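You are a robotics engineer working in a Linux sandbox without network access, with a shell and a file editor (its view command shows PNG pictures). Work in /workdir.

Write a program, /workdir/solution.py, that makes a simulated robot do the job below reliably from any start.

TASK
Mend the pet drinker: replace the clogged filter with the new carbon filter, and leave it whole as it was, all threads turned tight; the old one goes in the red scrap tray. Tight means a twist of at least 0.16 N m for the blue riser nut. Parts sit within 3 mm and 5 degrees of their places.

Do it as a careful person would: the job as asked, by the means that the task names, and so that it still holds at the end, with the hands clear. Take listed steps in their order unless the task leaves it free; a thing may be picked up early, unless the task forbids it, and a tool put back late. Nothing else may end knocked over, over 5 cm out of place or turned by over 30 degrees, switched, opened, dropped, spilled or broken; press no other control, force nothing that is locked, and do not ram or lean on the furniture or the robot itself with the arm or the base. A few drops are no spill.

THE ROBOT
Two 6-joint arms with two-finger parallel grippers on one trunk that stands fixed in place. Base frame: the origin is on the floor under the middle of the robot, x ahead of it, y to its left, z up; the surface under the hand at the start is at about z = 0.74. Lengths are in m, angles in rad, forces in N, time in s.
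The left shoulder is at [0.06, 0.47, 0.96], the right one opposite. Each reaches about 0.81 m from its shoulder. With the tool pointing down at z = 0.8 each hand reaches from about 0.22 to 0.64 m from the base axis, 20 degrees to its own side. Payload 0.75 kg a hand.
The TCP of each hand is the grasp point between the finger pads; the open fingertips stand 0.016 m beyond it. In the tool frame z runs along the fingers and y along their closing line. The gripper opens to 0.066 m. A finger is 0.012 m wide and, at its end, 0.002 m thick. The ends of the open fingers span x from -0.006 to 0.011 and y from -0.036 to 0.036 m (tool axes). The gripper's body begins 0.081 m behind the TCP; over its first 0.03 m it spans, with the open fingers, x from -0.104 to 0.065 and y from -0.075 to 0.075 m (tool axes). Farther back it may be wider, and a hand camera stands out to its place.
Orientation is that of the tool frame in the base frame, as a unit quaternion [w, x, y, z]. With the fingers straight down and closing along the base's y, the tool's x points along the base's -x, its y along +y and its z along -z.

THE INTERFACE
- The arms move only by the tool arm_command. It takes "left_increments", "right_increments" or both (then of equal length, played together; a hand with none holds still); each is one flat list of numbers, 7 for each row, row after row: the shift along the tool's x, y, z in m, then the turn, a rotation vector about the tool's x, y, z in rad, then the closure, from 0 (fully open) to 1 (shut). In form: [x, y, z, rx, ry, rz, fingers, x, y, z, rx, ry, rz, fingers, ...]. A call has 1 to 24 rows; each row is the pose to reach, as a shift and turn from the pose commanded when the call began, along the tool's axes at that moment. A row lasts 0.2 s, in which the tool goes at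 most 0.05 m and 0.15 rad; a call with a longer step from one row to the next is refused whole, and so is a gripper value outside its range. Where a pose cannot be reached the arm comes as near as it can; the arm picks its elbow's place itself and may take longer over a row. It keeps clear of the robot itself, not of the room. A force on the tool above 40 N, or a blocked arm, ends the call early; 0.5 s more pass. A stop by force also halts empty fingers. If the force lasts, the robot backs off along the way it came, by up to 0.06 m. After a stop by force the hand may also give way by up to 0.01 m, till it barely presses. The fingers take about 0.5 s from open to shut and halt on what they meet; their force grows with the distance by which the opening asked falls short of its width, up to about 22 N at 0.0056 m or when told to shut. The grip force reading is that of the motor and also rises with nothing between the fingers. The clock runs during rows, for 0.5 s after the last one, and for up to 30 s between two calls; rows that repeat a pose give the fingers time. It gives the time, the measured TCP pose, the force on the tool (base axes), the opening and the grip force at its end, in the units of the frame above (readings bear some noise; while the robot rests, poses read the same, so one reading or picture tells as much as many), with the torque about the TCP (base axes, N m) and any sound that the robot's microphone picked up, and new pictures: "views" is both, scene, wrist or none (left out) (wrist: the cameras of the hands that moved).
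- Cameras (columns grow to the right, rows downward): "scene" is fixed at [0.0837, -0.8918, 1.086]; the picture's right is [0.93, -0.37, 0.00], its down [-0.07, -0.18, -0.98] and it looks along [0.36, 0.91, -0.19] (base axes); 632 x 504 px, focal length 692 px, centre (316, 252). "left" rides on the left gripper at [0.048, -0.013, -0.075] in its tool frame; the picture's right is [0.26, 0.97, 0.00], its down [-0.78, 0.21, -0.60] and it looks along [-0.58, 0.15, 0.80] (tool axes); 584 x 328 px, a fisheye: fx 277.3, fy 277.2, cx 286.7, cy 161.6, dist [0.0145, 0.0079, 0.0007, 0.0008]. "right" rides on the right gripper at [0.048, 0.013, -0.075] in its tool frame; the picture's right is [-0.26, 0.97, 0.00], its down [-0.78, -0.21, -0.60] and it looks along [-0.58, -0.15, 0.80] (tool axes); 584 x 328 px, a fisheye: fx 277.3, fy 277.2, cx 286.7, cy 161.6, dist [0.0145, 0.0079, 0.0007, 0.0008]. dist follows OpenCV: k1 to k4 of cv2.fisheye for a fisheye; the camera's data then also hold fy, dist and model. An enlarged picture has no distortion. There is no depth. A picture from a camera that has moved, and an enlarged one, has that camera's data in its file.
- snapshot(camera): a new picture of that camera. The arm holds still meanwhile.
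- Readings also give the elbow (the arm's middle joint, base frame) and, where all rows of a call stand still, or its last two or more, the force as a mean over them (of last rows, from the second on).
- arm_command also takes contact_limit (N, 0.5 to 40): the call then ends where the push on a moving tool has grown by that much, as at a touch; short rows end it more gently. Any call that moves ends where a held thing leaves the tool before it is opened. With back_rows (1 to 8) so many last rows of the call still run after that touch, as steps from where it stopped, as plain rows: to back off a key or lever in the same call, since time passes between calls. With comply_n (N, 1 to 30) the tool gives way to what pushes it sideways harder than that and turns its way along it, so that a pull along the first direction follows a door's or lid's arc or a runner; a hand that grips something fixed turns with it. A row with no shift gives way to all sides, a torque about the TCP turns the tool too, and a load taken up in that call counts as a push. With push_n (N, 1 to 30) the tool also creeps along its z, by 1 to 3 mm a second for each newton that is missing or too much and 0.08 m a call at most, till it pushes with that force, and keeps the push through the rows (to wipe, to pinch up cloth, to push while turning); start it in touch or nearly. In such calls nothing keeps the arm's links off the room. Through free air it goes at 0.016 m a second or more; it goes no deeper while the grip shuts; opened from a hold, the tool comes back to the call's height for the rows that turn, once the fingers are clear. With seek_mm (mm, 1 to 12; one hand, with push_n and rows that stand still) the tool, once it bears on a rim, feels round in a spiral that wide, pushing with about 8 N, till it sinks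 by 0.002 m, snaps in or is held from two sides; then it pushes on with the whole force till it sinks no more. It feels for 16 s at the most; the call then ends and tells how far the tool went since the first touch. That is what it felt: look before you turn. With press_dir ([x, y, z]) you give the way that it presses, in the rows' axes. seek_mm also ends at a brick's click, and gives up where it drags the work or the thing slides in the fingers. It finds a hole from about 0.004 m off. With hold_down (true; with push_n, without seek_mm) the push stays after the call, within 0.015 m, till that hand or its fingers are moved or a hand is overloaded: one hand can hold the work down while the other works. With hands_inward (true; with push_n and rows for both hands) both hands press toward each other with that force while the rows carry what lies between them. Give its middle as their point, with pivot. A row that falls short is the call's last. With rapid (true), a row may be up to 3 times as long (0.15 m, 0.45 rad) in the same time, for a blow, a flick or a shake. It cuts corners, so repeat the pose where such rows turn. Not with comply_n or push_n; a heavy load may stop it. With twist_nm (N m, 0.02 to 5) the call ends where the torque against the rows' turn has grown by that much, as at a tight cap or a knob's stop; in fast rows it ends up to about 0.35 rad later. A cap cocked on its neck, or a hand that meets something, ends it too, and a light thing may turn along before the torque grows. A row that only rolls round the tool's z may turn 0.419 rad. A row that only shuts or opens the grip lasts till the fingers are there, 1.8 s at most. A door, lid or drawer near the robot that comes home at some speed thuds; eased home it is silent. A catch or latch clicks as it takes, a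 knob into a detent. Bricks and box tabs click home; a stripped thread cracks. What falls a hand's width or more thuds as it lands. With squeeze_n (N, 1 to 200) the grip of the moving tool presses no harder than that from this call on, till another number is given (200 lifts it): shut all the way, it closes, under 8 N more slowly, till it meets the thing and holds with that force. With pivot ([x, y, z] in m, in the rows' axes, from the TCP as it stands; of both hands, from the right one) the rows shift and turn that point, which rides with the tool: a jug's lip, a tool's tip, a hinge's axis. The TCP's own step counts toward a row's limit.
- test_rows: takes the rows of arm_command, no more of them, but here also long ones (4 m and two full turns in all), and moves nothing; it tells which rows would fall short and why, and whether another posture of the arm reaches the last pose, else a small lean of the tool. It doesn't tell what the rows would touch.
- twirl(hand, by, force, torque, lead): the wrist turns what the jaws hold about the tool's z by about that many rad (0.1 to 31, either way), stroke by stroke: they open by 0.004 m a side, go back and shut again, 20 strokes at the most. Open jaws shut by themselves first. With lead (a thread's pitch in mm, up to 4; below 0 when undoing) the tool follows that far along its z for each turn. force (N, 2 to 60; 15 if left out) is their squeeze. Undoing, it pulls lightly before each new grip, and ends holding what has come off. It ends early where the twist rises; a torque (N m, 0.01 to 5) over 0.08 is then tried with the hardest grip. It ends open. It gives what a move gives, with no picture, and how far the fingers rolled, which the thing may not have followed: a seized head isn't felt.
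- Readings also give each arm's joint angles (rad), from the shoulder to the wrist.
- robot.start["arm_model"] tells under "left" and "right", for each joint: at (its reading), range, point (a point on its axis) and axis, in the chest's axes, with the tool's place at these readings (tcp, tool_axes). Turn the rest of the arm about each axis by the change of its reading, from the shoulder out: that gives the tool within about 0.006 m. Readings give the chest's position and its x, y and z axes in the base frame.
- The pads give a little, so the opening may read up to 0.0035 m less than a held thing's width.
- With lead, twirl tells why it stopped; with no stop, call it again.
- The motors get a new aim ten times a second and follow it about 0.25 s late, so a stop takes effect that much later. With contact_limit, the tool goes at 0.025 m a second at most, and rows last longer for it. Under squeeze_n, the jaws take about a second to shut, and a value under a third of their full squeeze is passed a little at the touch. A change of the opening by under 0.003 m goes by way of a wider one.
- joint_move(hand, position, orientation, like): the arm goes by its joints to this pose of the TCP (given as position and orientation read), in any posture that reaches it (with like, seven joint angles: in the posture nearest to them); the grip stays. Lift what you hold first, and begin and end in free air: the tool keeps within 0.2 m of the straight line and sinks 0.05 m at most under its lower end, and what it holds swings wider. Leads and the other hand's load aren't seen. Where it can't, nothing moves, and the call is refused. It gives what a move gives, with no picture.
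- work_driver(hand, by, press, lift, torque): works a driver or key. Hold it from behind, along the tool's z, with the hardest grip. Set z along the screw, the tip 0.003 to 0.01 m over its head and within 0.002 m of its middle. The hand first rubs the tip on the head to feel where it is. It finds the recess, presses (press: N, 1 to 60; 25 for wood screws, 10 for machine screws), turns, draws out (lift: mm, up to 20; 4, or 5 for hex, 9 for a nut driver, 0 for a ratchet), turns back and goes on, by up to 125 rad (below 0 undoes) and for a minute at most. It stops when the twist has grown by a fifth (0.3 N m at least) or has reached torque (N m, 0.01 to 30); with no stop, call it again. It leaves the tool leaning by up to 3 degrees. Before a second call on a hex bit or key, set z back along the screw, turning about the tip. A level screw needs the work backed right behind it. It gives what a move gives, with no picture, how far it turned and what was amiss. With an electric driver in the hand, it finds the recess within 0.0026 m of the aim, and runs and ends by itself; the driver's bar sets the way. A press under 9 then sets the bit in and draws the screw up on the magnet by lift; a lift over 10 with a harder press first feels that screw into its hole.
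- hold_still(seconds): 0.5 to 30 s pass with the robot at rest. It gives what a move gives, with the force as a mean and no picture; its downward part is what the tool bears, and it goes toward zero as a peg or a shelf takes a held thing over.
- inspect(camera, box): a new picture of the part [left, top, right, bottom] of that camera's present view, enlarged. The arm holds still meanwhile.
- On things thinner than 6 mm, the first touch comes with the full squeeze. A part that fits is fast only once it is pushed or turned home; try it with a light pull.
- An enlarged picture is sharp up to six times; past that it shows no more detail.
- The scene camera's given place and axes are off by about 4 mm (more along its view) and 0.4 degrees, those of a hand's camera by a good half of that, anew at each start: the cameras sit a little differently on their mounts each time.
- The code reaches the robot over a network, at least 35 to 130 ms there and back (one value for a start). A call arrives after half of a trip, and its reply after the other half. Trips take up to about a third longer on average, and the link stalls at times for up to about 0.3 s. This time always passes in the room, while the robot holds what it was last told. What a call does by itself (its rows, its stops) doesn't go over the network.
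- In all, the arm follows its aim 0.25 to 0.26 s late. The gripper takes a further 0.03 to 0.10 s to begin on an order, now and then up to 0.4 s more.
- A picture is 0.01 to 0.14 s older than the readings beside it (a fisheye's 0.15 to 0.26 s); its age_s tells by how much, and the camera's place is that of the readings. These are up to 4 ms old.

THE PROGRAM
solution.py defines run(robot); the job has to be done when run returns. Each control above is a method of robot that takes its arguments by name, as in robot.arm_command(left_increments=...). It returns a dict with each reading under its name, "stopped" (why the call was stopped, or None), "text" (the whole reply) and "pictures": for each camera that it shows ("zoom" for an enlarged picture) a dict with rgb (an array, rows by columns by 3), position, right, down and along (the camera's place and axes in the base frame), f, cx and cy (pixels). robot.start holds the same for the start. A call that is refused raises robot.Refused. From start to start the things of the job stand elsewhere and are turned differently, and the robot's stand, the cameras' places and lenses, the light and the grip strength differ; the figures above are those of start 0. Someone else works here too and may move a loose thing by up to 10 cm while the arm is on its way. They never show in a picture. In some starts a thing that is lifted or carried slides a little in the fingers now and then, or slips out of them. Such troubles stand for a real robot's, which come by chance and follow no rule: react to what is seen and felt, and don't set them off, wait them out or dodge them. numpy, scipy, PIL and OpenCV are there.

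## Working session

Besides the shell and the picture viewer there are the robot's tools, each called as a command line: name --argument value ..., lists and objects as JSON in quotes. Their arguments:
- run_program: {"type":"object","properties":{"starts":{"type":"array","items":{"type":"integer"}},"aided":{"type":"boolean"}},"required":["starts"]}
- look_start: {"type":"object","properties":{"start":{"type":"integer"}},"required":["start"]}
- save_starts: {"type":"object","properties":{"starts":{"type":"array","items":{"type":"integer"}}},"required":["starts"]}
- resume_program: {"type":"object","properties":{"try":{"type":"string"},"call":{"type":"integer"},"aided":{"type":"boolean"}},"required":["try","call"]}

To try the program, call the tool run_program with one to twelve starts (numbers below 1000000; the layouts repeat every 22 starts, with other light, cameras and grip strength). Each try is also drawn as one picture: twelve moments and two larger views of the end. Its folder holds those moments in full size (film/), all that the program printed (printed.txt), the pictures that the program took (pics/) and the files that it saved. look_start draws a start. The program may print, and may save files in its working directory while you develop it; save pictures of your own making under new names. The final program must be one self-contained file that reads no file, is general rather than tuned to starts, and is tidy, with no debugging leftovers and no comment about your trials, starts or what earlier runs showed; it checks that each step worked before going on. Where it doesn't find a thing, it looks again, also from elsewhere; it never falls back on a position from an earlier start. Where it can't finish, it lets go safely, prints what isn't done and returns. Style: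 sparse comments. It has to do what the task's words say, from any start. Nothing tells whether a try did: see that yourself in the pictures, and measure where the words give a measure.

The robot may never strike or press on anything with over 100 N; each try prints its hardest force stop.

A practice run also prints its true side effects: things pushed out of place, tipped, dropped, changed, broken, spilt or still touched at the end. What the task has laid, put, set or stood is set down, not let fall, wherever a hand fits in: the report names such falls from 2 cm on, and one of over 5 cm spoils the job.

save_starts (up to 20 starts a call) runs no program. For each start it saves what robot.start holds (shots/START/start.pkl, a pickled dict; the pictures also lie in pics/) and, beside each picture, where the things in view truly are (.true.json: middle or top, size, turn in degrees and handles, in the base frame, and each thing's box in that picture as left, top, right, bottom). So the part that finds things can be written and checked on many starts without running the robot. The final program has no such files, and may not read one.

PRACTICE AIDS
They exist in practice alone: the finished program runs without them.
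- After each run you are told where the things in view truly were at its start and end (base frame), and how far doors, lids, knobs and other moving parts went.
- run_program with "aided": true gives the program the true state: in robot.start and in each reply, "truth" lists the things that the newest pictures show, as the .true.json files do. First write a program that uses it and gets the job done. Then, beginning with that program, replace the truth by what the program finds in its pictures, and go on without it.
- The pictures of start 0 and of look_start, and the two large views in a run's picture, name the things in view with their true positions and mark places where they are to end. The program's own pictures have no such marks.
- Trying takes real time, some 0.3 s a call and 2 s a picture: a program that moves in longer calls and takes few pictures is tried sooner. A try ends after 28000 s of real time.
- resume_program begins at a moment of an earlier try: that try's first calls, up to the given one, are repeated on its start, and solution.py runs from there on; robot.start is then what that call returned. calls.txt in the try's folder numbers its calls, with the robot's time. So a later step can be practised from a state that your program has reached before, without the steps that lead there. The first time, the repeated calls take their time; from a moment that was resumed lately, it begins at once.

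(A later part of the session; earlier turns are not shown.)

```bash
cd /workdir && sed -n 860,1280p solution.py
```

```text
                return at(found.p, height), rot(np.cross(UP, found.axis) * (part.fold > 0 and found.tilt > 3)) @ R
        raise Setback(f'the {part.name} does not keep its place')

    def over_tray(self, R, height):
        """Takes the right hand over the tray and measures its place from there."""
        arm = self.right
        for _ in range(3):
            tray = self.loose[TRAY]
            self.travel(arm, self.grip_pose(OLD, at(tray, TRAY_FLOOR), R) + UP * height, R)
            view = arm.look()
            found = self.sight(view, TRAY, tray, 0.04, 0.025)
            self.loose[TRAY] = at(found.p, BOARD) if found else self.search(TRAY, tray)
            if found and flat(found.p, tray) < 0.015:
                return view
        raise Setback('the tray does not keep its place')

    def locate(self, part):
        """Finds a part that is not where it was thought to be."""
        hint = self.loose.pop(part, self.tank)
        self.stack = [other for other in self.stack if other is not part]
        if flat(hint, self.tank) < 0.2:
            self.travel(self.left, at(self.tank, HOVER), posture())
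            view = self.left.look()
            self.see_tank(view, 0.04)
            if self.sight(view, part, at(self.tank, part.seat + 0.005), 0.006, 0.013):
                return self.stack.append(part)
        self.loose[part] = self.search(part, hint, [BOARD, DISH_FLOOR if DISH in self.stack else part.seat + 0.02])

    def in_hand(self, arm, view=None):
        """Measures how the held part sits in the fingers."""
        found = see(view or arm.look(), arm.held, arm.load, 0.01, 0.012)
        if found:
            arm.foot = arm.R.T @ (found.p - arm.p)
        return found

    def survey(self):
        arm = self.left
        found = see(arm.view_of(self.robot.start['pictures']['left']), DISH, at(arm.p, DISH.seat), 0.45, 0.035)
        self.rest(self.right)
        for y in (0.1, 0.25, 0.0, 0.4):
            if not found:
                self.travel(arm, np.array([0.3, y, 1.03]), posture())
                found = see(arm.look(), DISH, at(arm.p, DISH.seat), 0.45, 0.035)
        if not found:
            raise Trouble('the drinker is nowhere to be seen')
        self.tank = self.middle = arm.level(found, DISH.seat)[:2]
        for _ in range(5):
            self.travel(arm, at(self.tank, HOVER), posture())
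            arm.find_mount()
            view = arm.look()
            sightings = (self.sight(view, DISH, at(self.tank, DISH.seat + z), 0.12, 0.03) for z in (0, 0.012, -0.012))
            found = next(filter(None, sightings), None)
            if found:
                self.tank = self.middle = arm.level(found, DISH.seat)[:2]
                if arm.mounted and found.tilt < 0.7 and abs(found.p[2] - DISH.seat) < 2 * MM and flat(arm.p, self.tank) < 0.01:
                    break
        for part, side in (NEW, (-0.1, -0.18)), (TRAY, (0.0, -0.3)):
            self.loose[part] = self.search(part, self.middle + side)
        for lean in islice(self.leans(self.right, NEW, self.loose[NEW], slack=0.02), 1):
            with suppress(Setback):
                self.over(self.right, NEW, lean)

    # Handling

    def grip(self, arm, part, place, R):
        p = self.grip_pose(part, place, R)
        arm.move((at(p, arm.p[2]), R), (p + UP * 0.008, R), closure=1 - (part.hub + 0.02) / FULL_OPENING, step=0.015)
        arm.move((p + UP * MM, R), step=0.004)
        arm.settle(p, R)
        arm.grasp(part)
        arm.foot = arm.R.T @ (place - arm.p)

    def take(self, arm, part, lean=0.0):
        place, R = self.over(arm, part, lean)
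        self.grip(arm, part, place, R)
        arm.move((arm.p + UP * 0.02, arm.R), step=0.007)
        return self.in_hand(arm)

    def let_go(self, arm, z):
        arm.set_jaws(arm.opening + 0.014)
        arm.move((at(arm.p, z), arm.R), step=0.015)
        arm.set_jaws(FULL_OPENING)

    def set_down(self, arm, spot, R):
        part = arm.held
        self.travel(arm, spot + UP * 0.04 - R @ arm.foot, R)
        found = self.in_hand(arm)
        if found and part.fold and 3 < found.tilt < 20:
            R = rot(np.cross(found.axis, UP)) @ arm.R
        arm.move((spot + UP * 0.009 - R @ arm.foot, R), step=0.012)
        arm.settle(spot + UP * 0.009 - R @ arm.foot, R, across=2 * MM, height=4 * MM)
        arm.lower(spot - UP * 3 * MM, beyond=0, contact_limit=15)
        self.loose[part] = at(arm.load, spot[2])
        self.let_go(arm, arm.p[2] + 0.04)
        found = self.sight(arm.look(), part, self.loose[part])
        if not found:
            raise Setback(f'the {part.name} is not where it was put')
        self.loose[part] = at(found.p, spot[2])

    def park(self, arm, lean=0.0, spot=None):
        """Puts the held part down on a free place of the board."""
        part = arm.held
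        for taker in self.right if part is OLD else self.left, arm if arm is self.left else None, None:
            spot = self.free_spot(part, arm, lean, taker) if spot is None else spot
        R = None if spot is None else self.hold(arm, part, spot, lean)
        if R is None:
            raise Trouble(f'there is no room for the {part.name}')
        self.set_down(arm, spot, R)

    def pass_on(self, part, taker):
        """Moves a part to where the taker can use it."""
        for arm in sorted((self.left, self.right), key=lambda a: a is not self.left):
            for lean in self.leans(arm, part, self.loose[part], slack=0.003):
                spot = self.free_spot(part, arm, lean, taker)
                if spot is not None:
                    self.take(arm, part, lean)
                    return self.park(arm, lean, spot)
        raise Trouble(f'the {part.name} cannot be reached or passed on')

    # The nut

    def regrip_nut(self, wrist, z):
        """Rolls the open hand to that wrist angle and grips the nut about its axis. Returns the nut's height."""
        arm = self.left
        arm.set_jaws(0.052)
        arm.roll(wrist - arm.q[5])
        view = arm.look()
        if not self.see_tank(view):
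            raise Setback('the drinker is not where it was')
        nut = self.sight(view, NUT, at(self.tank, z), 0.006)
        if nut and abs(nut.p[2] - z) > 2.5 * MM:
            z = float(np.clip(nut.p[2], NUT.seat, NUT.seat + THREAD))
        arm.settle(self.grip_pose(NUT, at(self.tank, z), DOWN), posture(arm.yaw), across=1.2 * MM, height=2.5 * MM)
        arm.grasp(NUT)
        arm.held = None
        return z

    def unscrew(self, z):
        arm = self.left
        arm.held, straight = None, arm.q[5]
        if z > NUT.seat:  # A nut that has fallen on its thread binds unless it is first turned in a little.
            arm.roll(-0.8, step=0.2, twist_nm=0.15)
        arm.roll(straight + 0.6 - arm.q[5], step=0.08)
        z += 0.6 * LEAD
        for _ in range(12):
            last = z + (straight + WRIST) * LEAD > NUT.seat + THREAD + 0.5 * MM and arm.q[5] < straight
            turn = (straight if last else WRIST) - arm.q[5]
            arm.roll(turn, rise=0.8 * turn * LEAD, twist_nm=0.25)
            if arm.stopped:
                raise Setback('the nut does not turn')
            z += turn * LEAD
            if last:
                low = arm.p[2]
                arm.move((arm.p + UP * 0.006, arm.R), step=0.002, touching=True)
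                if arm.push > -7 and arm.p[2] > low + 2 * MM:
                    arm.held = NUT
                    return
                arm.move((at(arm.p, low), arm.R), step=0.003, touching=True)
                z -= 2 * MM
            z += self.regrip_nut(-WRIST, min(z, NUT.seat + THREAD)) - min(z, NUT.seat + THREAD)
        raise Setback('the nut does not come off')

    def tighten(self):
        arm = self.left
        nut = self.sight(self.over_tank(), NUT, at(self.tank, NUT.seat + THREAD / 2), 0.006)
        if not nut:
            self.locate(NUT)
            raise Setback('the nut is not on the riser')
        z = float(np.clip(nut.p[2] + MM, NUT.seat, NUT.seat + THREAD))
        arm.move((self.grip_pose(NUT, at(self.tank, z), DOWN) + UP * 2 * MM, DOWN), closure=0.2, step=0.012)
        free = [0.08]
        for _ in range(12):
            z = self.regrip_nut(WRIST, z)
            arm.move((arm.p - UP * 2 * MM, arm.R), touching=True)
            while arm.q[5] > 0.1 - WRIST:
                slow = z < NUT.seat + 4 * MM
                before, turn = arm.q[5], max(-WRIST - arm.q[5], -1.45 if slow else -6)
                arm.roll(turn, rise=turn * LEAD, step=0.066 if slow else 0.3, twist_nm=0.11)
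                z = max(z + (arm.q[5] - before) * LEAD, NUT.seat)
                if not arm.stopped and arm.twist < np.median(free) + 0.08:
                    free.append(arm.twist)
                elif self.cinch(np.median(free) + TIGHT, z):
                    self.let_go(arm, HOVER)
                    return arm.roll(-arm.yaw)
        raise Setback('the nut does not go tight')

    def cinch(self, twist, z):
        """Turns on in small steps until the wrist reads that twist. Tells whether it did."""
        arm = self.left
        if arm.q[5] < 0.9 - WRIST:
            self.regrip_nut(0, z)
        arm.move((arm.p - UP * 2 * MM, arm.R), touching=True)
        turn, readings = self.tank_turn, []
        for step in range(14):
            arm.roll(-0.055)
            readings.append(arm.twist)
            if arm.twist > twist + 0.03 or (step and min(readings[-2:]) > twist - 0.02):
                arm.roll(-0.18, step=0.045)  # The reading is rough, so this leaves a margin.
                return True
            if step >= 4 and max(readings) < twist - TIGHT + 0.07:
                return False
            if step % 3 == 2:
                self.see_tank(arm.look())
                if abs(self.tank_turn - turn) > 0.2:
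                    break
        return np.median(readings[-3:]) > twist - 0.07

    # The steps of the job

    def remove(self, part):
        arm = self.left
        if part not in self.stack:
            if flat(self.loose[part], self.tank) < TANK.radius + part.radius:
                self.pass_on(part, self.left)
            return
        found = self.sight(self.over_tank(), part, at(self.tank, part.seat + 0.005), 0.006, 0.013)
        if not found:
            self.locate(part)
            raise Setback(f'the {part.name} is not seen on the riser')
        self.yaws.setdefault(NEW if part is OLD else part, found.yaw - self.tank_turn)
        z = part.seat if part is CAP or found.p[2] < part.seat + 4.5 * MM else found.p[2]
        self.grip(arm, part, at(self.tank, z), DOWN)
        if part is NUT:
            self.unscrew(z)
        self.stack.remove(part)
        self.dish_yaw = self.dish_yaw if DISH in self.stack else None
        arm.move((arm.p + UP * 0.008, arm.R), step=0.003)
        self.draw_off()
        self.park(arm)

    def draw_off(self):
        """Lifts the held part clear of the riser."""
        arm = self.left
        for _ in range(4):
            if arm.load[2] > RISER_TOP + 0.007:
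                return
            arm.move((at(self.tank, RISER_TOP + 0.013) - arm.R @ arm.foot, arm.R), step=0.005, touching=True, contact_limit=9)
        raise Setback(f'the {arm.held.name} does not come off the riser')

    def scrap(self, part):
        arm = self.right
        for _ in range(3):
            tray = self.loose.pop(TRAY)
            lean = next(self.leans(arm, part, at(tray, TRAY_FLOOR)), None)
            R = self.hold(arm, part, at(tray, TRAY_FLOOR), lean or 0)
            self.loose[TRAY] = tray
            if R is None:
                raise Trouble('the tray is out of reach')
            if flat(self.loose[part], tray) < 0.03:
                found = self.sight(self.over_tray(R, 0.07), part, at(self.loose[TRAY], TRAY_FLOOR), 0.02, 0.02)
                if found and found.tilt < 6 and found.p[2] < TRAY_FLOOR + 0.012:
                    return
            if self.serves(arm, part, self.loose[part]) is None:
                if NEW not in self.stack:  # There is more room once the new filter is in.
                    return self.to_do.insert(2, self.to_do[0])
                self.pass_on(part, arm)
            self.over(arm, part, self.serves(arm, part, self.loose[part], 0) or 0)
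            self.over_tray(R, 0.07)
            lean = self.serves(arm, part, self.loose[part])
            if lean is not None:
                self.take(arm, part, lean)
                self.lay_in_tray(lean)
        raise Setback('the clogged filter does not lie flat in the tray')

    def lay_in_tray(self, lean):
        arm, tray = self.right, self.loose.pop(TRAY)
        R = self.hold(arm, OLD, at(tray, TRAY_FLOOR), lean)
        self.loose[TRAY] = tray
        if R is None:
            raise Setback('the tray has to be reached in another way')
        self.travel(arm, at(tray, TRAY_FLOOR + 0.045) - R @ arm.foot, R)
        view = arm.hide_load(arm.look())
        found = self.sight(view, TRAY, tray, 0.04, 0.025) or self.sight(view, TRAY, tray, 0.12, 0.025)
        if found and flat(found.p, tray) > 0.012:
            self.loose[TRAY] = at(found.p, BOARD)
            raise Setback('the tray is not where it was')
        self.set_down(arm, at(tray, TRAY_FLOOR), R)

    def work_in(self, top, shift):
        """Feels the held part's bore onto the riser, whose tip it meets at that height. Tells whether it went on."""
        arm, z = self.left, top - 2 * MM
        for radius in np.array([1.5, 2, 2.5, 3, 3.5]) * MM:
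            arm.circle_down(at(self.tank + shift, z), radius)
            if arm.load[2] < top - 4.5 * MM or arm.push > 7:
                break
            z = min(z, arm.load[2]) - 3 * MM if arm.push < 3 else arm.load[2] - 2 * MM
        return arm.load[2] < top - 4.5 * MM

    def slip_on(self, part, found):
        """Puts the held part over the riser and lowers it to its seat."""
        arm = self.left
        yaw = wrap(self.yaws[part] + self.tank_turn - found.yaw + arm.yaw, 2 * np.pi / part.fold) if found and part.fold else 0
        R, top = posture(yaw), RISER_TOP - part.mouth
        self.travel(arm, at(self.tank, top + 0.012) - R @ arm.foot, R)
        for shift in np.array([(0, 0), (0, 0), (-2.5, 0), (2.5, 0), (0, 2.5), (0, -2.5)]) * MM:
            view = arm.look()
            found = self.in_hand(arm, view)
            if found and part.fold and found.tilt > 2.5:
                if found.tilt > 12:
                    raise Setback(f'the {part.name} sits askew in the fingers')
                R = rot(np.cross(found.axis, UP)) @ arm.R
            if DISH in self.stack and not self.see_tank(arm.hide_load(view)):
                raise Setback('the drinker is not where it was')
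            arm.settle(at(self.tank + shift, top + 0.006) - R @ arm.foot, R, across=1.8 * MM, height=3 * MM)
            if self.work_in(top, shift):
                break
            arm.move((at(arm.p, arm.p[2] + top + 0.01 - arm.load[2]), R), step=0.005)
        else:
            raise Setback(f'the {part.name} does not go on the riser')
        seat = part.seat + (THREAD if part is NUT else 0)
        for _ in range(3):
            if arm.load[2] > seat + 0.012:
                arm.move((at(self.tank, seat + 0.005) - arm.R @ arm.foot, arm.R), step=0.008, touching=True, contact_limit=12)
        if part is CAP:
            self.press_cap()
        elif arm.load[2] < seat + 0.012:
            arm.lower(at(arm.load, seat - 0.003), firm=5, beyond=0)
        if arm.load[2] > seat + 0.005:
            raise Setback(f'the {part.name} sticks on the riser')
        self.loose.pop(part, None)
        self.stack.append(part)
        self.let_go(arm, HOVER)

    def press_cap(self):
        arm = self.left
        for depth in np.array([3, 5, 7, 9, 11, 13]) * MM:
            if arm.push > (10 if 'snap' in arm.told else 24):
                break
            arm.move((arm.p - UP * depth, arm.R), step=0.003, touching=True)

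    def seated(self, part):
        found = self.sight(self.over_tank(), part, at(self.tank, part.seat + 0.003), 0.006, 0.015)
        if part is CAP:
            return found and ('snap' in self.left.told or self.doubted)
        return found and found.tilt < 4 and found.p[2] < part.seat + (4.5 if part is NUT else 3) * MM

    def fit(self, part):
        arm = self.left
        arm.told = ''
        if part not in self.stack:
            if self.serves(arm, part, self.loose[part]) is None:
                self.pass_on(part, arm)
            if self.busy is not arm or flat(arm.p, self.tank) > 0.01:
                self.over_tank()
            self.slip_on(part, self.take(arm, part))
        if part is NUT:
            self.tighten()
        if not self.seated(part):
            self.doubted = True
            self.remove(part)
            raise Setback(f'the {part.name} was not seated')

    def free_hand(self):
        """Puts down or lets go of what the working hand holds, and lifts it clear."""
        arm = self.busy
        if arm.held:
            on_riser = flat(arm.p, self.tank) < 0.02
            if on_riser:
                self.draw_off()
            else:
                arm.move((arm.p + UP * 0.02, arm.R), step=0.01)
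            self.park(arm, LEANS[np.argmin(np.abs(LEANS - np.arccos(-arm.R[2, 2])))] * (not on_riser))
        else:
            arm.set_jaws(min(FULL_OPENING, max(arm.opening + 0.014, 0.03)))
            arm.move((at(arm.p, max(arm.p[2], min(arm.p[2] + 0.06, HOVER))), arm.R), step=0.015)
            if abs(arm.q[5]) > 2:
                arm.roll(-arm.q[5])

    def persist(self, step, part):
        self.doubted, failed, lost = False, False, None
        for _ in range(8):
            try:
                if failed:
                    self.free_hand()
                if lost is not None:
                    self.loose[part] = lost
                    self.locate(part)
                    lost = None
                return step(part)
            except Setback as setback:
                failed = True
                lost = self.busy.load if isinstance(setback, Slip) else lost
                print(f'{setback}: trying again')
        raise Trouble(f'the {part.name} gave trouble too often')

    def run(self):
        self.survey()
        while self.to_do:
            self.persist(*self.to_do[0])
            self.to_do.pop(0)
        self.rest(self.busy)

    def put_back(self):
        if self.left.held and flat(self.left.p, self.tank) < 0.02:
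            self.slip_on(self.left.held, None)

    def leave_load(self):
        """Lowers what could not be put away until it bears on something, and lets go."""
        arm = self.busy
        if arm.held:
            arm.lower(at(arm.load, BOARD), contact_limit=15)
            self.let_go(arm, arm.p[2] + 0.05)

    def give_up(self, reason):
        for action in (self.free_hand, self.put_back, self.leave_load, lambda: self.rest(self.busy)) if self.busy else ():
            with suppress(Trouble, self.robot.Refused):
                action()
        steps = dict.fromkeys(f'{step.__name__} the {part.name}' for step, part in self.to_do)
        print(f'Not finished, as {reason}. Not done: {", ".join(steps) or "moving the hands clear"}.')


def run(robot):
    job = Job(robot)
    try:
        job.run()
        print('The drinker is mended.')
    except (Trouble, robot.Refused) as reason:
        job.give_up(reason)
```

run_program --starts '[66012,66013,66014,66015,66016,66017,66018,66019,66020,66021,66022,66023]' --aided false

```text
start 66012: the program ran to its end; ended at 790 s after 426 calls; force stops 0; side effects: none; picture: runs/029_start66012/film.png
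truly, at the start (base frame, m): carbon filter middle [0.301, -0.15, 0.76], turned 33.0 degrees; white drinking dish middle [0.43, 0.052, 0.851], turned -90.0 degrees; green leaf spout middle [0.43, 0.052, 0.88], turned -90.0 degrees; blue riser nut middle [0.43, 0.052, 0.866], turned -90.0 degrees; orange spout cap middle [0.43, 0.052, 0.896], turned -90.0 degrees; drinker scrap top [0.475, -0.258, 0.753], turned -90.0 degrees; pet drinker tank middle [0.43, 0.052, 0.822], turned -90.0 degrees; grey drinker board middle [0.4, 0.052, 0.744], turned -90.0 degrees; red scrap tray middle [0.475, -0.258, 0.764], turned -90.0 degrees; pet drinker leaflet middle [0.69, 0.052, 0.873], turned -90.0 degrees
truly, at the end (base frame, m): carbon filter middle [0.43, 0.053, 0.818], turned 28.0 degrees; white drinking dish middle [0.43, 0.052, 0.851], turned -89.0 degrees; green leaf spout middle [0.43, 0.052, 0.88], turned -91.0 degrees; orange spout cap middle [0.43, 0.052, 0.896], turned -91.0 degrees; clogged filter middle [0.475, -0.257, 0.764], turned -89.0 degrees; drinker scrap top [0.475, -0.258, 0.753], turned -90.0 degrees; red scrap tray middle [0.475, -0.258, 0.764], turned -90.0 degrees; pet drinker tank middle [0.43, 0.052, 0.822], turned -90.0 degrees
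The drinker is mended.

start 66013: the program ran to its end; ended at 882 s after 480 calls; force stops 0; side effects: none; picture: runs/029_start66013/film.png
truly, at the start (base frame, m): carbon filter middle [0.384, 0.005, 0.76], turned -95.0 degrees; steel hair sieve middle [0.53, 0.152, 0.832], turned -90.0 degrees; white drinking dish middle [0.53, 0.152, 0.851], turned -90.0 degrees; green leaf spout middle [0.53, 0.152, 0.88], turned -90.0 degrees; blue riser nut middle [0.53, 0.152, 0.866], turned -90.0 degrees; orange spout cap middle [0.53, 0.152, 0.896], turned -90.0 degrees; clogged filter middle [0.53, 0.152, 0.818], turned -90.0 degrees; drinker scrap top [0.575, -0.158, 0.753], turned -90.0 degrees; fridge door middle [0.361, 0.976, 1.262], turned to -0.0 degrees (shut 0.0, open 112.0); red scrap tray middle [0.575, -0.158, 0.764], turned -90.0 degrees; pet drinker tank middle [0.53, 0.152, 0.822], turned -90.0 degrees; grey drinker board middle [0.5, 0.152, 0.744], turned -90.0 degrees
truly, at the end (base frame, m): carbon filter middle [0.53, 0.152, 0.818], turned -98.0 degrees; steel hair sieve middle [0.53, 0.152, 0.832], turned -90.0 degrees; white drinking dish middle [0.53, 0.152, 0.851], turned -90.0 degrees; green leaf spout middle [0.53, 0.152, 0.88], turned -91.0 degrees; blue riser nut middle [0.53, 0.152, 0.866], turned 10.0 degrees; orange spout cap middle [0.53, 0.152, 0.897], turned -86.0 degrees; clogged filter middle [0.577, -0.153, 0.764], turned -118.0 degrees; drinker scrap top [0.575, -0.158, 0.753], turned -90.0 degrees; pet drinker tank middle [0.53, 0.152, 0.822], turned -90.0 degrees; grey drinker board middle [0.5, 0.152, 0.744], turned -90.0 degrees; red scrap tray middle [0.575, -0.158, 0.764], turned -90.0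 degrees
truly, parts that move: fridge door turns from 0 (shut) to 112 (open) degrees: -0 at the start, -0 to -0 on the way, -0 at the end
the cap was not seated: trying again
The drinker is mended.

start 66014: the program ran to its end; ended at 734 s after 387 calls; force stops 0; side effects: none; picture: runs/029_start66014/film.png
truly, at the start (base frame, m): carbon filter middle [0.365, -0.045, 0.76], turned -118.0 degrees; steel hair sieve middle [0.48, 0.202, 0.832], turned -90.0 degrees; white drinking dish middle [0.48, 0.202, 0.851], turned -90.0 degrees; green leaf spout middle [0.48, 0.202, 0.88], turned -90.0 degrees; blue riser nut middle [0.48, 0.202, 0.866], turned -90.0 degrees; orange spout cap middle [0.48, 0.202, 0.896], turned -90.0 degrees; drinker scrap top [0.525, -0.108, 0.753], turned -90.0 degrees; pet drinker tank middle [0.48, 0.202, 0.822], turned -90.0 degrees; grey drinker board middle [0.45, 0.202, 0.744], turned -90.0 degrees; red scrap tray middle [0.525, -0.108, 0.764], turned -90.0 degrees; pet drinker leaflet middle [0.74, 0.202, 0.873], turned -90.0 degrees
truly, at the end (base frame, m): carbon filter middle [0.479, 0.202, 0.818], turned -91.0 degrees; steel hair sieve middle [0.479, 0.203, 0.832], turned -92.0 degrees; white drinking dish middle [0.479, 0.202, 0.851], turned -92.0 degrees; green leaf spout middle [0.478, 0.203, 0.88], turned -91.0 degrees; blue riser nut middle [0.479, 0.202, 0.866], turned 11.0 degrees; orange spout cap middle [0.479, 0.202, 0.896], turned -91.0 degrees; clogged filter middle [0.525, -0.103, 0.764], turned -116.0 degrees; drinker scrap top [0.525, -0.108, 0.753], turned -90.0 degrees; pet drinker tank middle [0.479, 0.202, 0.822], turned -90.0 degrees; grey drinker board middle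 [0.45, 0.202, 0.744], turned -90.0 degrees; red scrap tray middle [0.525, -0.108, 0.764], turned -90.0 degrees; pet drinker leaflet middle [0.74, 0.202, 0.873], turned -90.0 degrees
The drinker is mended.

start 66015: the program ran to its end; ended at 758 s after 420 calls; force stops 0; side effects: none; picture: runs/029_start66015/film.png
truly, at the start (base frame, m): carbon filter middle [0.312, -0.067, 0.76], turned 104.0 degrees; steel hair sieve middle [0.43, 0.052, 0.832], turned -90.0 degrees; white drinking dish middle [0.43, 0.052, 0.851], turned -90.0 degrees; green leaf spout middle [0.43, 0.052, 0.88], turned -90.0 degrees; blue riser nut middle [0.43, 0.052, 0.866], turned -90.0 degrees; orange spout cap middle [0.43, 0.052, 0.896], turned -90.0 degrees; drinker scrap top [0.475, -0.258, 0.753], turned -90.0 degrees; pet drinker tank middle [0.43, 0.052, 0.822], turned -90.0 degrees; grey drinker board middle [0.4, 0.052, 0.744], turned -90.0 degrees; red scrap tray middle [0.475, -0.258, 0.764], turned -90.0 degrees; pet drinker leaflet middle [0.69, 0.052, 0.873], turned -90.0 degrees
truly, at the end (base frame, m): carbon filter middle [0.43, 0.053, 0.818], turned 153.0 degrees; steel hair sieve middle [0.43, 0.053, 0.832], turned -89.0 degrees; white drinking dish middle [0.429, 0.053, 0.851], turned -90.0 degrees; green leaf spout middle [0.429, 0.054, 0.88], turned -90.0 degrees; blue riser nut middle [0.429, 0.054, 0.866], turned 6.0 degrees; orange spout cap middle [0.429, 0.054, 0.896], turned -91.0 degrees; clogged filter middle [0.471, -0.256, 0.764], turned -88.0 degrees; drinker scrap top [0.475, -0.258, 0.753], turned -90.0 degrees; red scrap tray middle [0.475, -0.258, 0.764], turned -90.0 degrees; pet drinker tank middle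 [0.429, 0.054, 0.822], turned -88.0 degrees
The drinker is mended.

start 66016: the program ran to its end; ended at 693 s after 369 calls; force stops 0; side effects: none; picture: runs/029_start66016/film.png
truly, at the start (base frame, m): carbon filter middle [0.324, 0.08, 0.76], turned 104.0 degrees; steel hair sieve middle [0.43, 0.202, 0.832], turned -90.0 degrees; white drinking dish middle [0.43, 0.202, 0.851], turned -90.0 degrees; green leaf spout middle [0.43, 0.202, 0.88], turned -90.0 degrees; blue riser nut middle [0.43, 0.202, 0.866], turned -90.0 degrees; orange spout cap middle [0.43, 0.202, 0.896], turned -90.0 degrees; clogged filter middle [0.43, 0.202, 0.818], turned -90.0 degrees; drinker scrap top [0.475, -0.108, 0.753], turned -90.0 degrees; red scrap tray middle [0.475, -0.108, 0.764], turned -90.0 degrees; pet drinker tank middle [0.43, 0.202, 0.822], turned -90.0 degrees; grey drinker board middle [0.4, 0.202, 0.744], turned -90.0 degrees; pet drinker leaflet middle [0.69, 0.202, 0.873], turned -90.0 degrees
truly, at the end (base frame, m): carbon filter middle [0.431, 0.2, 0.818], turned 88.0 degrees; steel hair sieve middle [0.431, 0.201, 0.832], turned -94.0 degrees; white drinking dish middle [0.431, 0.201, 0.851], turned -92.0 degrees; green leaf spout middle [0.431, 0.2, 0.88], turned -91.0 degrees; orange spout cap middle [0.431, 0.2, 0.896], turned -90.0 degrees; clogged filter middle [0.476, -0.105, 0.764], turned -91.0 degrees; drinker scrap top [0.475, -0.108, 0.753], turned -90.0 degrees; pet drinker tank middle [0.431, 0.2, 0.822], turned -90.0 degrees; grey drinker board middle [0.4, 0.202, 0.744], turned -90.0 degrees; pet drinker leaflet middle [0.69, 0.202, 0.873], turned -90.0 degrees; red scrap tray middle [0.475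, -0.108, 0.764], turned -90.0 degrees
The drinker is mended.

start 66017: the program ran to its end; ended at 750 s after 405 calls; force stops 0; side effects: none; picture: runs/029_start66017/film.png
truly, at the start (base frame, m): carbon filter middle [0.353, -0.102, 0.76], turned 69.0 degrees; steel hair sieve middle [0.48, 0.102, 0.832], turned -90.0 degrees; white drinking dish middle [0.48, 0.102, 0.851], turned -90.0 degrees; green leaf spout middle [0.48, 0.102, 0.88], turned -90.0 degrees; blue riser nut middle [0.48, 0.102, 0.866], turned -90.0 degrees; orange spout cap middle [0.48, 0.102, 0.896], turned -90.0 degrees; clogged filter middle [0.48, 0.102, 0.818], turned -90.0 degrees; drinker scrap top [0.525, -0.208, 0.753], turned -90.0 degrees; pet drinker tank middle [0.48, 0.102, 0.822], turned -90.0 degrees; red scrap tray middle [0.525, -0.208, 0.764], turned -90.0 degrees; grey drinker board middle [0.45, 0.102, 0.744], turned -90.0 degrees
truly, at the end (base frame, m): carbon filter middle [0.475, 0.1, 0.818], turned 85.0 degrees; steel hair sieve middle [0.475, 0.1, 0.832], turned -93.0 degrees; white drinking dish middle [0.475, 0.1, 0.851], turned -93.0 degrees; green leaf spout middle [0.476, 0.1, 0.88], turned -92.0 degrees; blue riser nut middle [0.475, 0.101, 0.866], turned 2.0 degrees; orange spout cap middle [0.475, 0.101, 0.896], turned -79.0 degrees; clogged filter middle [0.523, -0.208, 0.764], turned -84.0 degrees; drinker scrap top [0.525, -0.208, 0.753], turned -90.0 degrees; red scrap tray middle [0.525, -0.208, 0.764], turned -90.0 degrees; pet drinker tank middle [0.475, 0.101, 0.822], turned -92.0 degrees; grey drinker board middle [0.45, 0.102, 0.744], turned -90.0 degrees
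The drinker is mended.

start 66018: the program ran to its end; ended at 811 s after 459 calls; force stops 0; side effects: none; picture: runs/029_start66018/film.png
truly, at the start (base frame, m): carbon filter middle [0.442, 0.003, 0.76], turned -23.0 degrees; white drinking dish middle [0.43, 0.152, 0.851], turned -90.0 degrees; green leaf spout middle [0.43, 0.152, 0.88], turned -90.0 degrees; orange spout cap middle [0.43, 0.152, 0.896], turned -90.0 degrees; drinker scrap top [0.475, -0.158, 0.753], turned -90.0 degrees; pet drinker tank middle [0.43, 0.152, 0.822], turned -90.0 degrees; grey drinker board middle [0.4, 0.152, 0.744], turned -90.0 degrees; red scrap tray middle [0.475, -0.158, 0.764], turned -90.0 degrees; pet drinker leaflet middle [0.69, 0.152, 0.873], turned -90.0 degrees
truly, at the end (base frame, m): carbon filter middle [0.43, 0.153, 0.818], turned -29.0 degrees; white drinking dish middle [0.43, 0.152, 0.851], turned -93.0 degrees; green leaf spout middle [0.429, 0.152, 0.88], turned -92.0 degrees; orange spout cap middle [0.429, 0.152, 0.896], turned -94.0 degrees; clogged filter middle [0.476, -0.158, 0.764], turned -89.0 degrees; drinker scrap top [0.475, -0.158, 0.753], turned -90.0 degrees; pet drinker tank middle [0.429, 0.152, 0.822], turned -91.0 degrees; red scrap tray middle [0.475, -0.158, 0.764], turned -90.0 degrees; grey drinker board middle [0.4, 0.152, 0.744], turned -90.0 degrees; pet drinker leaflet middle [0.69, 0.152, 0.873], turned -90.0 degrees
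the new filter slipped out of the fingers: trying again
the cap slipped out of the fingers: trying again
The drinker is mended.

start 66019: the program ran to its end; ended at 846 s after 465 calls; force stops 0; side effects: none; picture: runs/029_start66019/film.png
truly, at the start (base frame, m): carbon filter middle [0.366, 0.062, 0.76], turned 112.0 degrees; steel hair sieve middle [0.53, 0.152, 0.832], turned -90.0 degrees; white drinking dish middle [0.53, 0.152, 0.851], turned -90.0 degrees; green leaf spout middle [0.53, 0.152, 0.88], turned -90.0 degrees; orange spout cap middle [0.53, 0.152, 0.896], turned -90.0 degrees; clogged filter middle [0.53, 0.152, 0.818], turned -90.0 degrees; drinker scrap top [0.575, -0.158, 0.753], turned -90.0 degrees; pet drinker tank middle [0.53, 0.152, 0.822], turned -90.0 degrees; grey drinker board middle [0.5, 0.152, 0.744], turned -90.0 degrees; red scrap tray middle [0.575, -0.158, 0.764], turned -90.0 degrees
truly, at the end (base frame, m): carbon filter middle [0.526, 0.155, 0.818], turned 81.0 degrees; steel hair sieve middle [0.526, 0.155, 0.832], turned -95.0 degrees; white drinking dish middle [0.526, 0.155, 0.851], turned -95.0 degrees; green leaf spout middle [0.526, 0.155, 0.88], turned -95.0 degrees; orange spout cap middle [0.525, 0.155, 0.896], turned -93.0 degrees; clogged filter middle [0.577, -0.157, 0.764], turned -120.0 degrees; drinker scrap top [0.575, -0.158, 0.753], turned -90.0 degrees; pet drinker tank middle [0.525, 0.155, 0.822], turned -94.0 degrees; grey drinker board middle [0.5, 0.152, 0.744], turned -90.0 degrees; red scrap tray middle [0.575, -0.158, 0.764], turned -90.0 degrees
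The drinker is mended.

start 66020: the program ran to its end; ended at 715 s after 400 calls; force stops 0; side effects: none; picture: runs/029_start66020/film.png
truly, at the start (base frame, m): carbon filter middle [0.3, -0.049, 0.76], turned 84.0 degrees; white drinking dish middle [0.43, 0.052, 0.851], turned -90.0 degrees; green leaf spout middle [0.43, 0.052, 0.88], turned -90.0 degrees; orange spout cap middle [0.43, 0.052, 0.896], turned -90.0 degrees; drinker scrap top [0.475, -0.258, 0.753], turned -90.0 degrees; pet drinker tank middle [0.43, 0.052, 0.822], turned -90.0 degrees; grey drinker board middle [0.4, 0.052, 0.744], turned -90.0 degrees; red scrap tray middle [0.475, -0.258, 0.764], turned -90.0 degrees; pet drinker leaflet middle [0.69, 0.052, 0.873], turned -90.0 degrees
truly, at the end (base frame, m): carbon filter middle [0.428, 0.053, 0.818], turned 90.0 degrees; white drinking dish middle [0.428, 0.053, 0.851], turned -90.0 degrees; green leaf spout middle [0.428, 0.054, 0.88], turned -90.0 degrees; orange spout cap middle [0.427, 0.053, 0.896], turned -91.0 degrees; clogged filter middle [0.476, -0.254, 0.764], turned -85.0 degrees; drinker scrap top [0.475, -0.258, 0.753], turned -90.0 degrees; red scrap tray middle [0.475, -0.258, 0.764], turned -90.0 degrees; pet drinker tank middle [0.427, 0.053, 0.822], turned -89.0 degrees
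The drinker is mended.

start 66021: the program ran to its end; ended at 867 s after 476 calls; force stops 0; side effects: none; picture: runs/029_start66021/film.png
truly, at the start (base frame, m): carbon filter middle [0.325, -0.109, 0.76], turned -55.0 degrees; steel hair sieve middle [0.48, 0.102, 0.832], turned -90.0 degrees; white drinking dish middle [0.48, 0.102, 0.851], turned -90.0 degrees; green leaf spout middle [0.48, 0.102, 0.88], turned -90.0 degrees; blue riser nut middle [0.48, 0.102, 0.866], turned -90.0 degrees; orange spout cap middle [0.48, 0.102, 0.896], turned -90.0 degrees; drinker scrap top [0.525, -0.208, 0.753], turned -90.0 degrees; red scrap tray middle [0.525, -0.208, 0.764], turned -90.0 degrees; pet drinker tank middle [0.48, 0.102, 0.822], turned -90.0 degrees; grey drinker board middle [0.45, 0.102, 0.744], turned -90.0 degrees
truly, at the end (base frame, m): carbon filter middle [0.478, 0.102, 0.818], turned -27.0 degrees; steel hair sieve middle [0.479, 0.102, 0.832], turned -91.0 degrees; white drinking dish middle [0.479, 0.102, 0.851], turned -91.0 degrees; green leaf spout middle [0.478, 0.103, 0.88], turned -93.0 degrees; blue riser nut middle [0.479, 0.102, 0.866], turned 7.0 degrees; orange spout cap middle [0.479, 0.102, 0.896], turned -99.0 degrees; clogged filter middle [0.525, -0.207, 0.764], turned -88.0 degrees; drinker scrap top [0.526, -0.208, 0.753], turned -90.0 degrees; red scrap tray middle [0.526, -0.208, 0.764], turned -90.0 degrees; pet drinker tank middle [0.479, 0.102, 0.822], turned -90.0 degrees; grey drinker board middle [0.45, 0.102, 0.744], turned -90.0 degrees
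the sieve was not seated: trying again
The drinker is mended.

start 66022: the program ran to its end; ended at 742 s after 430 calls; force stops 0; side effects: none; picture: runs/029_start66022/film.png
truly, at the start (base frame, m): carbon filter middle [0.281, -0.16, 0.76], turned 135.0 degrees; steel hair sieve middle [0.43, 0.052, 0.832], turned -90.0 degrees; white drinking dish middle [0.43, 0.052, 0.851], turned -90.0 degrees; green leaf spout middle [0.43, 0.052, 0.88], turned -90.0 degrees; blue riser nut middle [0.43, 0.052, 0.866], turned -90.0 degrees; orange spout cap middle [0.43, 0.052, 0.896], turned -90.0 degrees; drinker scrap top [0.475, -0.258, 0.753], turned -90.0 degrees; pet drinker tank middle [0.43, 0.052, 0.822], turned -90.0 degrees; red scrap tray middle [0.475, -0.258, 0.764], turned -90.0 degrees; grey drinker board middle [0.4, 0.052, 0.744], turned -90.0 degrees
truly, at the end (base frame, m): carbon filter middle [0.423, 0.058, 0.818], turned 137.0 degrees; steel hair sieve middle [0.423, 0.059, 0.832], turned -98.0 degrees; white drinking dish middle [0.424, 0.058, 0.851], turned -98.0 degrees; green leaf spout middle [0.422, 0.059, 0.88], turned -98.0 degrees; blue riser nut middle [0.423, 0.058, 0.866], turned 16.0 degrees; orange spout cap middle [0.423, 0.058, 0.896], turned -78.0 degrees; clogged filter middle [0.475, -0.252, 0.764], turned -97.0 degrees; drinker scrap top [0.475, -0.258, 0.753], turned -90.0 degrees; red scrap tray middle [0.475, -0.258, 0.764], turned -90.0 degrees; pet drinker tank middle [0.423, 0.058, 0.822], turned -95.0 degrees
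The drinker is mended.

start 66023: the program ran to its end; ended at 820 s after 431 calls; force stops 0; side effects: none; picture: runs/029_start66023/film.png
truly, at the start (base frame, m): carbon filter middle [0.445, 0.008, 0.76], turned -139.0 degrees; steel hair sieve middle [0.43, 0.152, 0.832], turned -90.0 degrees; white drinking dish middle [0.43, 0.152, 0.851], turned -90.0 degrees; green leaf spout middle [0.43, 0.152, 0.88], turned -90.0 degrees; orange spout cap middle [0.43, 0.152, 0.896], turned -90.0 degrees; clogged filter middle [0.43, 0.152, 0.818], turned -90.0 degrees; drinker scrap top [0.475, -0.158, 0.753], turned -90.0 degrees; red scrap tray middle [0.475, -0.158, 0.764], turned -90.0 degrees; pet drinker tank middle [0.43, 0.152, 0.822], turned -90.0 degrees; grey drinker board middle [0.4, 0.152, 0.744], turned -90.0 degrees
truly, at the end (base frame, m): carbon filter middle [0.431, 0.151, 0.818], turned -140.0 degrees; white drinking dish middle [0.431, 0.151, 0.851], turned -93.0 degrees; green leaf spout middle [0.431, 0.151, 0.88], turned -89.0 degrees; orange spout cap middle [0.43, 0.151, 0.896], turned -91.0 degrees; clogged filter middle [0.473, -0.157, 0.764], turned -129.0 degrees; drinker scrap top [0.475, -0.158, 0.753], turned -90.0 degrees; pet drinker tank middle [0.43, 0.151, 0.822], turned -90.0 degrees; red scrap tray middle [0.475, -0.158, 0.764], turned -90.0 degrees; grey drinker board middle [0.4, 0.152, 0.744], turned -90.0 degrees; pet drinker leaflet middle [0.69, 0.152, 0.873], turned -90.0 degrees
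the clogged filter slipped out of the fingers: trying again
The drinker is mended.
```

```bash
cd /workdir && ls runs/029_start66013 runs/029_start66013/film && tail -n 70 runs/029_start66013/calls.txt | cut -c1-260
```

```text
runs/029_start66013:
calls.txt
film
film.png
pics
printed.txt
solution.py

runs/029_start66013/film:
00_0s.png
01_37s.png
02_72s.png
03_95s.png
04_139s.png
05_210s.png
06_295s.png
07_410s.png
08_574s.png
09_676s.png
10_790s.png
11_882s.png
411 755.0 s arm_command
412 756.0 s arm_command
413 757.0 s arm_command
414 758.4 s arm_command
415 758.4 s inspect
416 763.0 s arm_command
417 763.0 s inspect
418 768.6 s arm_command
419 774.0 s arm_command
420 779.4 s arm_command
421 780.6 s arm_command
422 781.8 s arm_command
423 783.2 s arm_command
424 784.8 s arm_command
425 786.4 s arm_command
426 788.2 s arm_command
427 790.4 s arm_command
428 791.6 s arm_command
429 793.1 s arm_command
430 794.9 s hold_still
431 795.0 s inspect
432 796.9 s hold_still
433 796.9 s inspect
434 798.5 s arm_command
435 799.5 s arm_command
436 800.4 s arm_command
437 801.8 s arm_command
438 803.0 s arm_command
439 807.5 s arm_command
440 807.5 s inspect
441 809.0 s arm_command
442 810.6 s arm_command
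443 812.9 s arm_command
444 814.3 s arm_command
445 815.2 s arm_command
446 815.3 s inspect
447 816.2 s arm_command
448 817.8 s arm_command
449 822.1 s arm_command
450 823.9 s hold_still
451 823.9 s inspect
452 828.6 s arm_command
453 828.7 s inspect
454 830.5 s arm_command
455 831.6 s arm_command
456 832.6 s arm_command
457 834.0 s arm_command
458 834.1 s inspect
459 838.9 s arm_command
460 840.7 s hold_still
461 840.8 s inspect
462 841.9 s arm_command
463 842.9 s arm_command
464 848.3 s arm_command
465 853.7 s arm_command
466 854.9 s arm_command
467 856.1 s arm_command
468 857.5 s arm_command
469 859.1 s arm_command
470 860.7 s arm_command
471 862.5 s arm_command
472 864.7 s arm_command
473 865.9 s arm_command
474 867.7 s arm_command
475 869.5 s hold_still
476 869.5 s inspect
477 873.8 s arm_command
478 877.8 s arm_command
479 877.9 s inspect
480 882.2 s arm_command
```

View /workdir/runs/029_start66013/film.png

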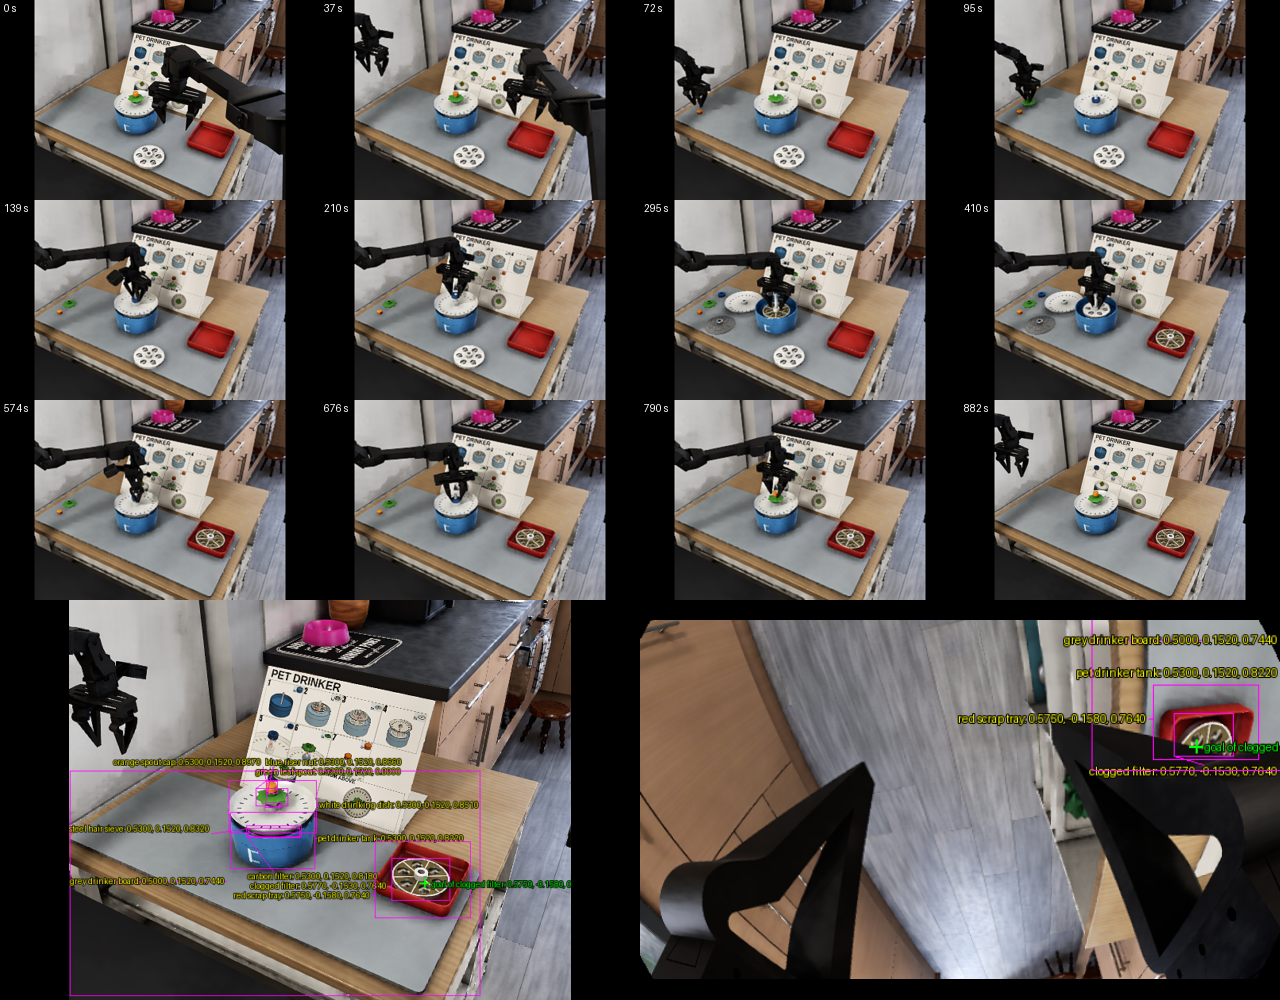

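```bash
cd /workdir && cat src/dbg.py && ls my && ls runs | tr '\n' ' ' | cut -c1-3000; ls runs/029_start66013/pics | tail -n 30
```

```text
import pickle, time, traceback, functools
np.set_printoptions(precision=1, suppress=True, linewidth=200)
LOG, TRUTH, OUT, NOW = [], {}, [], dict(n=0, t=0, tag='')
NAMES = {'cap': 'orange spout cap', 'leaf': 'green leaf spout', 'nut': 'blue riser nut', 'dish': 'white drinking dish', 'sieve': 'steel hair sieve', 'clogged filter': 'clogged filter', 'new filter': 'carbon filter', 'tank': 'pet drinker tank', 'tray': 'red scrap tray'}
def say(*a):
    OUT.append('%3d %4.0f ' % (NOW['n'], NOW['t']) + ' '.join(str(x) for x in a))
    open('trace.txt', 'a').write(OUT[-1] + '\n')
class Spy:
    def __init__(self, robot):
        self._r = robot; self.start = robot.start; self.Refused = robot.Refused
        self.note(robot.start)
    def note(self, r):
        for t in r.get('truth', []) or []: TRUTH[t['name']] = t
        NOW['t'] = r.get('time', NOW['t'])
    def __getattr__(self, name):
        f = getattr(self._r, name)
        def call(**kw):
            r = f(**kw); NOW['n'] += 1; self.note(r)
            extra = [l for l in r['text'].split('\n') if not l.startswith(('time:', 'left_', 'right_', 'chest', 'left joints allow', 'right joints allow')) and 'times; it has an f' not in l and l.strip() and not l.startswith(('stops so far', 'stopped in'))]
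            if extra or r.get('stopped'): say('   !!', r.get('stopped'), ' / '.join(extra))
            if name == 'arm_command':
                s = 'left' if 'left_increments' in kw else 'right'
                say('      .', s[0], len(kw[s + '_increments']) // 7, np.array(r[s + '_position']) * 1e3, 'j7 %.2f op %.1f' % (r[s + '_joint angles'][6], r[s + '_opening'] * 1e3), 'F', r[s + '_ft_force'], 'Tz', r[s + '_ft_torque'][2])
            return r
        return call
_see = see
def see(view, part, near, spread=0.015, rise=0.012):
    t = time.process_time(); f = _see(view, part, near, spread, rise); T = TRUTH.get(NAMES[part.name])
    if NOW.get('rgb') is not view.rgb:
        NOW['rgb'] = view.rgb
        LOG.append(dict(n=NOW['n'], tag=NOW['tag'], view=dict({k: v for k, v in view.__dict__.items() if k not in ('grey', 'smooth', 'clear')}, rgb=cv2.imencode('.webp', view.rgb, [cv2.IMWRITE_WEBP_QUALITY, 97])[1]), asks=[]))
    LOG[-1]['asks'].append(dict(part=part.name, near=np.array(near), spread=spread, rise=rise, clear=np.packbits(view.clear), found=f and dict(f.__dict__), truth=T))
    say('    see', part.name, np.array(near) * 1e3, f and ((f.p - near) * 1e3, np.degrees(f.axis[:2]), 'yaw %.1f sup %.2f' % (np.degrees(f.yaw), f.support)), T and (T.get('centre'), T.get('yaw'), T.get('tilt')), '%.1fs' % (time.process_time() - t))
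    return f
def _wrap(cls, name, depth):
    f = getattr(cls, name)
    def g(self, *a, **k):
        say(' ' * depth + name, *[x.name if isinstance(x, Part) else x.side if isinstance(x, Arm) else np.round(x, 3).tolist() if isinstance(x, (float, np.ndarray)) and np.ndim(x) < 2 else '' for x in a])
        if depth == 0: NOW['tag'] = name + ' ' + (a[0].name if a else '')
        try: return f(self, *a, **k)
        except Trouble as e:
            say(' ' * depth + 'TROUBLE in', name, e); raise
    g.__name__ = name; setattr(cls, name, g)
for _n in 'survey remove scrap fit free_hand'.split(): _wrap(Job, _n, 0)
for _n in 'search locate over over_tank let_go over_tray pass_on park press_cap work_in draw_off lay_in_tray grip set_down slip_on unscrew tighten cinch regrip_nut'.split(): _wrap(Job, _n, 2)
_persist = Job.persist
def persist(self, step, part):
    state = {k: v for k, v in self.__dict__.items() if k not in ('robot', 'left', 'right', 'busy', 'stack', 'loose', 'yaws', 'to_do')}
    pickle.dump(dict(job=state, to_do=[(f.__name__, p.name) for f, p in self.to_do], busy=self.busy.side, stack=[p.name for p in self.stack], loose={p.name: v for p, v in self.loose.items()}, yaws={p.name: v for p, v in self.yaws.items()},
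        arms={a.side: {k: v for k, v in a.__dict__.items() if k not in ('robot', 'lens')} for a in (self.left, self.right)}),
        open('state_%d_%s_%s.pkl' % (NOW['n'], getattr(step, '__name__', ''), part.name.split()[0]), 'wb'))
    return _persist(self, step, part)
Job.persist = persist
_run = run
def run(robot):
    try: _run(Spy(robot))
    except Trouble as e: print('TROUBLE', e)
    except Exception: say(traceback.format_exc()); print(traceback.format_exc()[-700:])
    finally:
        pickle.dump(LOG, open('log.pkl', 'wb'))
a.png
a1.py
a2.py
a3.py
a4.py
a5.py
a6.py
again.py
cam.py
card.png
d1.py
drag.py
drop.py
e1.py
e2.py
e3.py
e4.py
e5.py
e6.py
e7.py
e8.py
final_028.py
final_029.py
first_miss.py
g1.py
g2.py
g3.py
g4.py
g5.py
g6.py
ins.py
j1.py
j2.py
kin.py
lib0.py
m1.txt
m2.txt
mc.py
miss.py
mock.py
mont.py
mount_off.py
mounts.py
moved.py
off.py
off_old.py
outl.py
reachmap.py
regress.py
res3.py
scenes0.png
scenes1.png
show.py
slips.py
src_013
src_015
src_018
src_021
src_022
src_024
src_027
src_028
src_029
stress.py
sum.py
t1.py
t2.py
t3.py
t4.py
t5.py
tints.py
true_cam.py
true_cam2.py
x1.py
x2.py
x3.py
x4.py
x4all.py
x5.py
x5all.py
x6.py
zerr.py
003_start1 004_start0 005_start0 006_start0 007_start0 007_start17 007_start5 007_start6 008_start0 009_start12 009_start3 010_start12 011_start12 011_start3 011_start6 012_start6 013_start0 013_start1 013_start16 013_start19 013_start3 013_start9 014_start0 014_start16 014_start19 014_start9 015_start10 015_start11 015_start13 015_start14 015_start15 015_start18 015_start2 015_start20 015_start21 015_start4 015_start7 015_start8 016_start19 016_start21 017_start13 017_start14 017_start15 017_start2 017_start20 017_start21 017_start7 017_start8 018_start1 018_start10 018_start11 018_start12 018_start13 018_start14 018_start18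 018_start21 018_start4 018_start5 018_start6 018_start7 019_start0 019_start13 019_start15 019_start16 019_start17 019_start19 019_start2 019_start3 019_start8 019_start9 020_start0 020_start13 020_start16 020_start17 020_start2 020_start3 020_start8 020_start9 021_start110 021_start113 021_start119 021_start126 021_start127 021_start129 021_start135 021_start141 021_start147 021_start151 021_start152 021_start156 022_start221 022_start224 022_start225 022_start226 022_start227 022_start228 022_start230 022_start231 022_start232 022_start233 022_start234 022_start238 023_start0 023_start1 023_start10 023_start14 023_start2 023_start3 023_start4 023_start5 023_start6 023_start7 023_start8 023_start9 024_start1001 024_start1002 024_start1003 024_start1004 024_start1005 024_start1006 024_start1007 024_start1008 024_start1009 024_start1010 024_start1011 024_start1012 025_start0 025_start13 025_start16 025_start9 026_start0 026_start13 026_start16 026_start9 027_start1013 027_start1014 027_start1015 027_start1016 027_start1017 027_start1018 027_start1019 027_start1020 027_start1021 027_start1022 027_start1025 027_start1031 028_start52001 028_start52002 028_start52003 028_start52004 028_start52005 028_start52006 028_start52007 028_start52008 028_start52009 028_start52010 028_start52011 028_start52012 029_start66012 029_start66013 029_start66014 029_start66015 029_start66016 029_start66017 029_start66018 029_start66019 029_start66020 029_start66021 029_start66022 029_start66023 
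444_zoom.json
444_zoom.png
454_zoom.json
454_zoom.png
456_zoom.json
456_zoom.png
466_zoom.json
466_zoom.png
468_zoom.json
468_zoom.png
483_zoom.json
483_zoom.png
485_zoom.json
485_zoom.png
492_zoom.json
492_zoom.png
498_zoom.json
498_zoom.png
503_zoom.json
503_zoom.png
505_zoom.json
505_zoom.png
511_zoom.json
511_zoom.png
514_zoom.json
514_zoom.png
529_zoom.json
529_zoom.png
533_zoom.json
533_zoom.png
```

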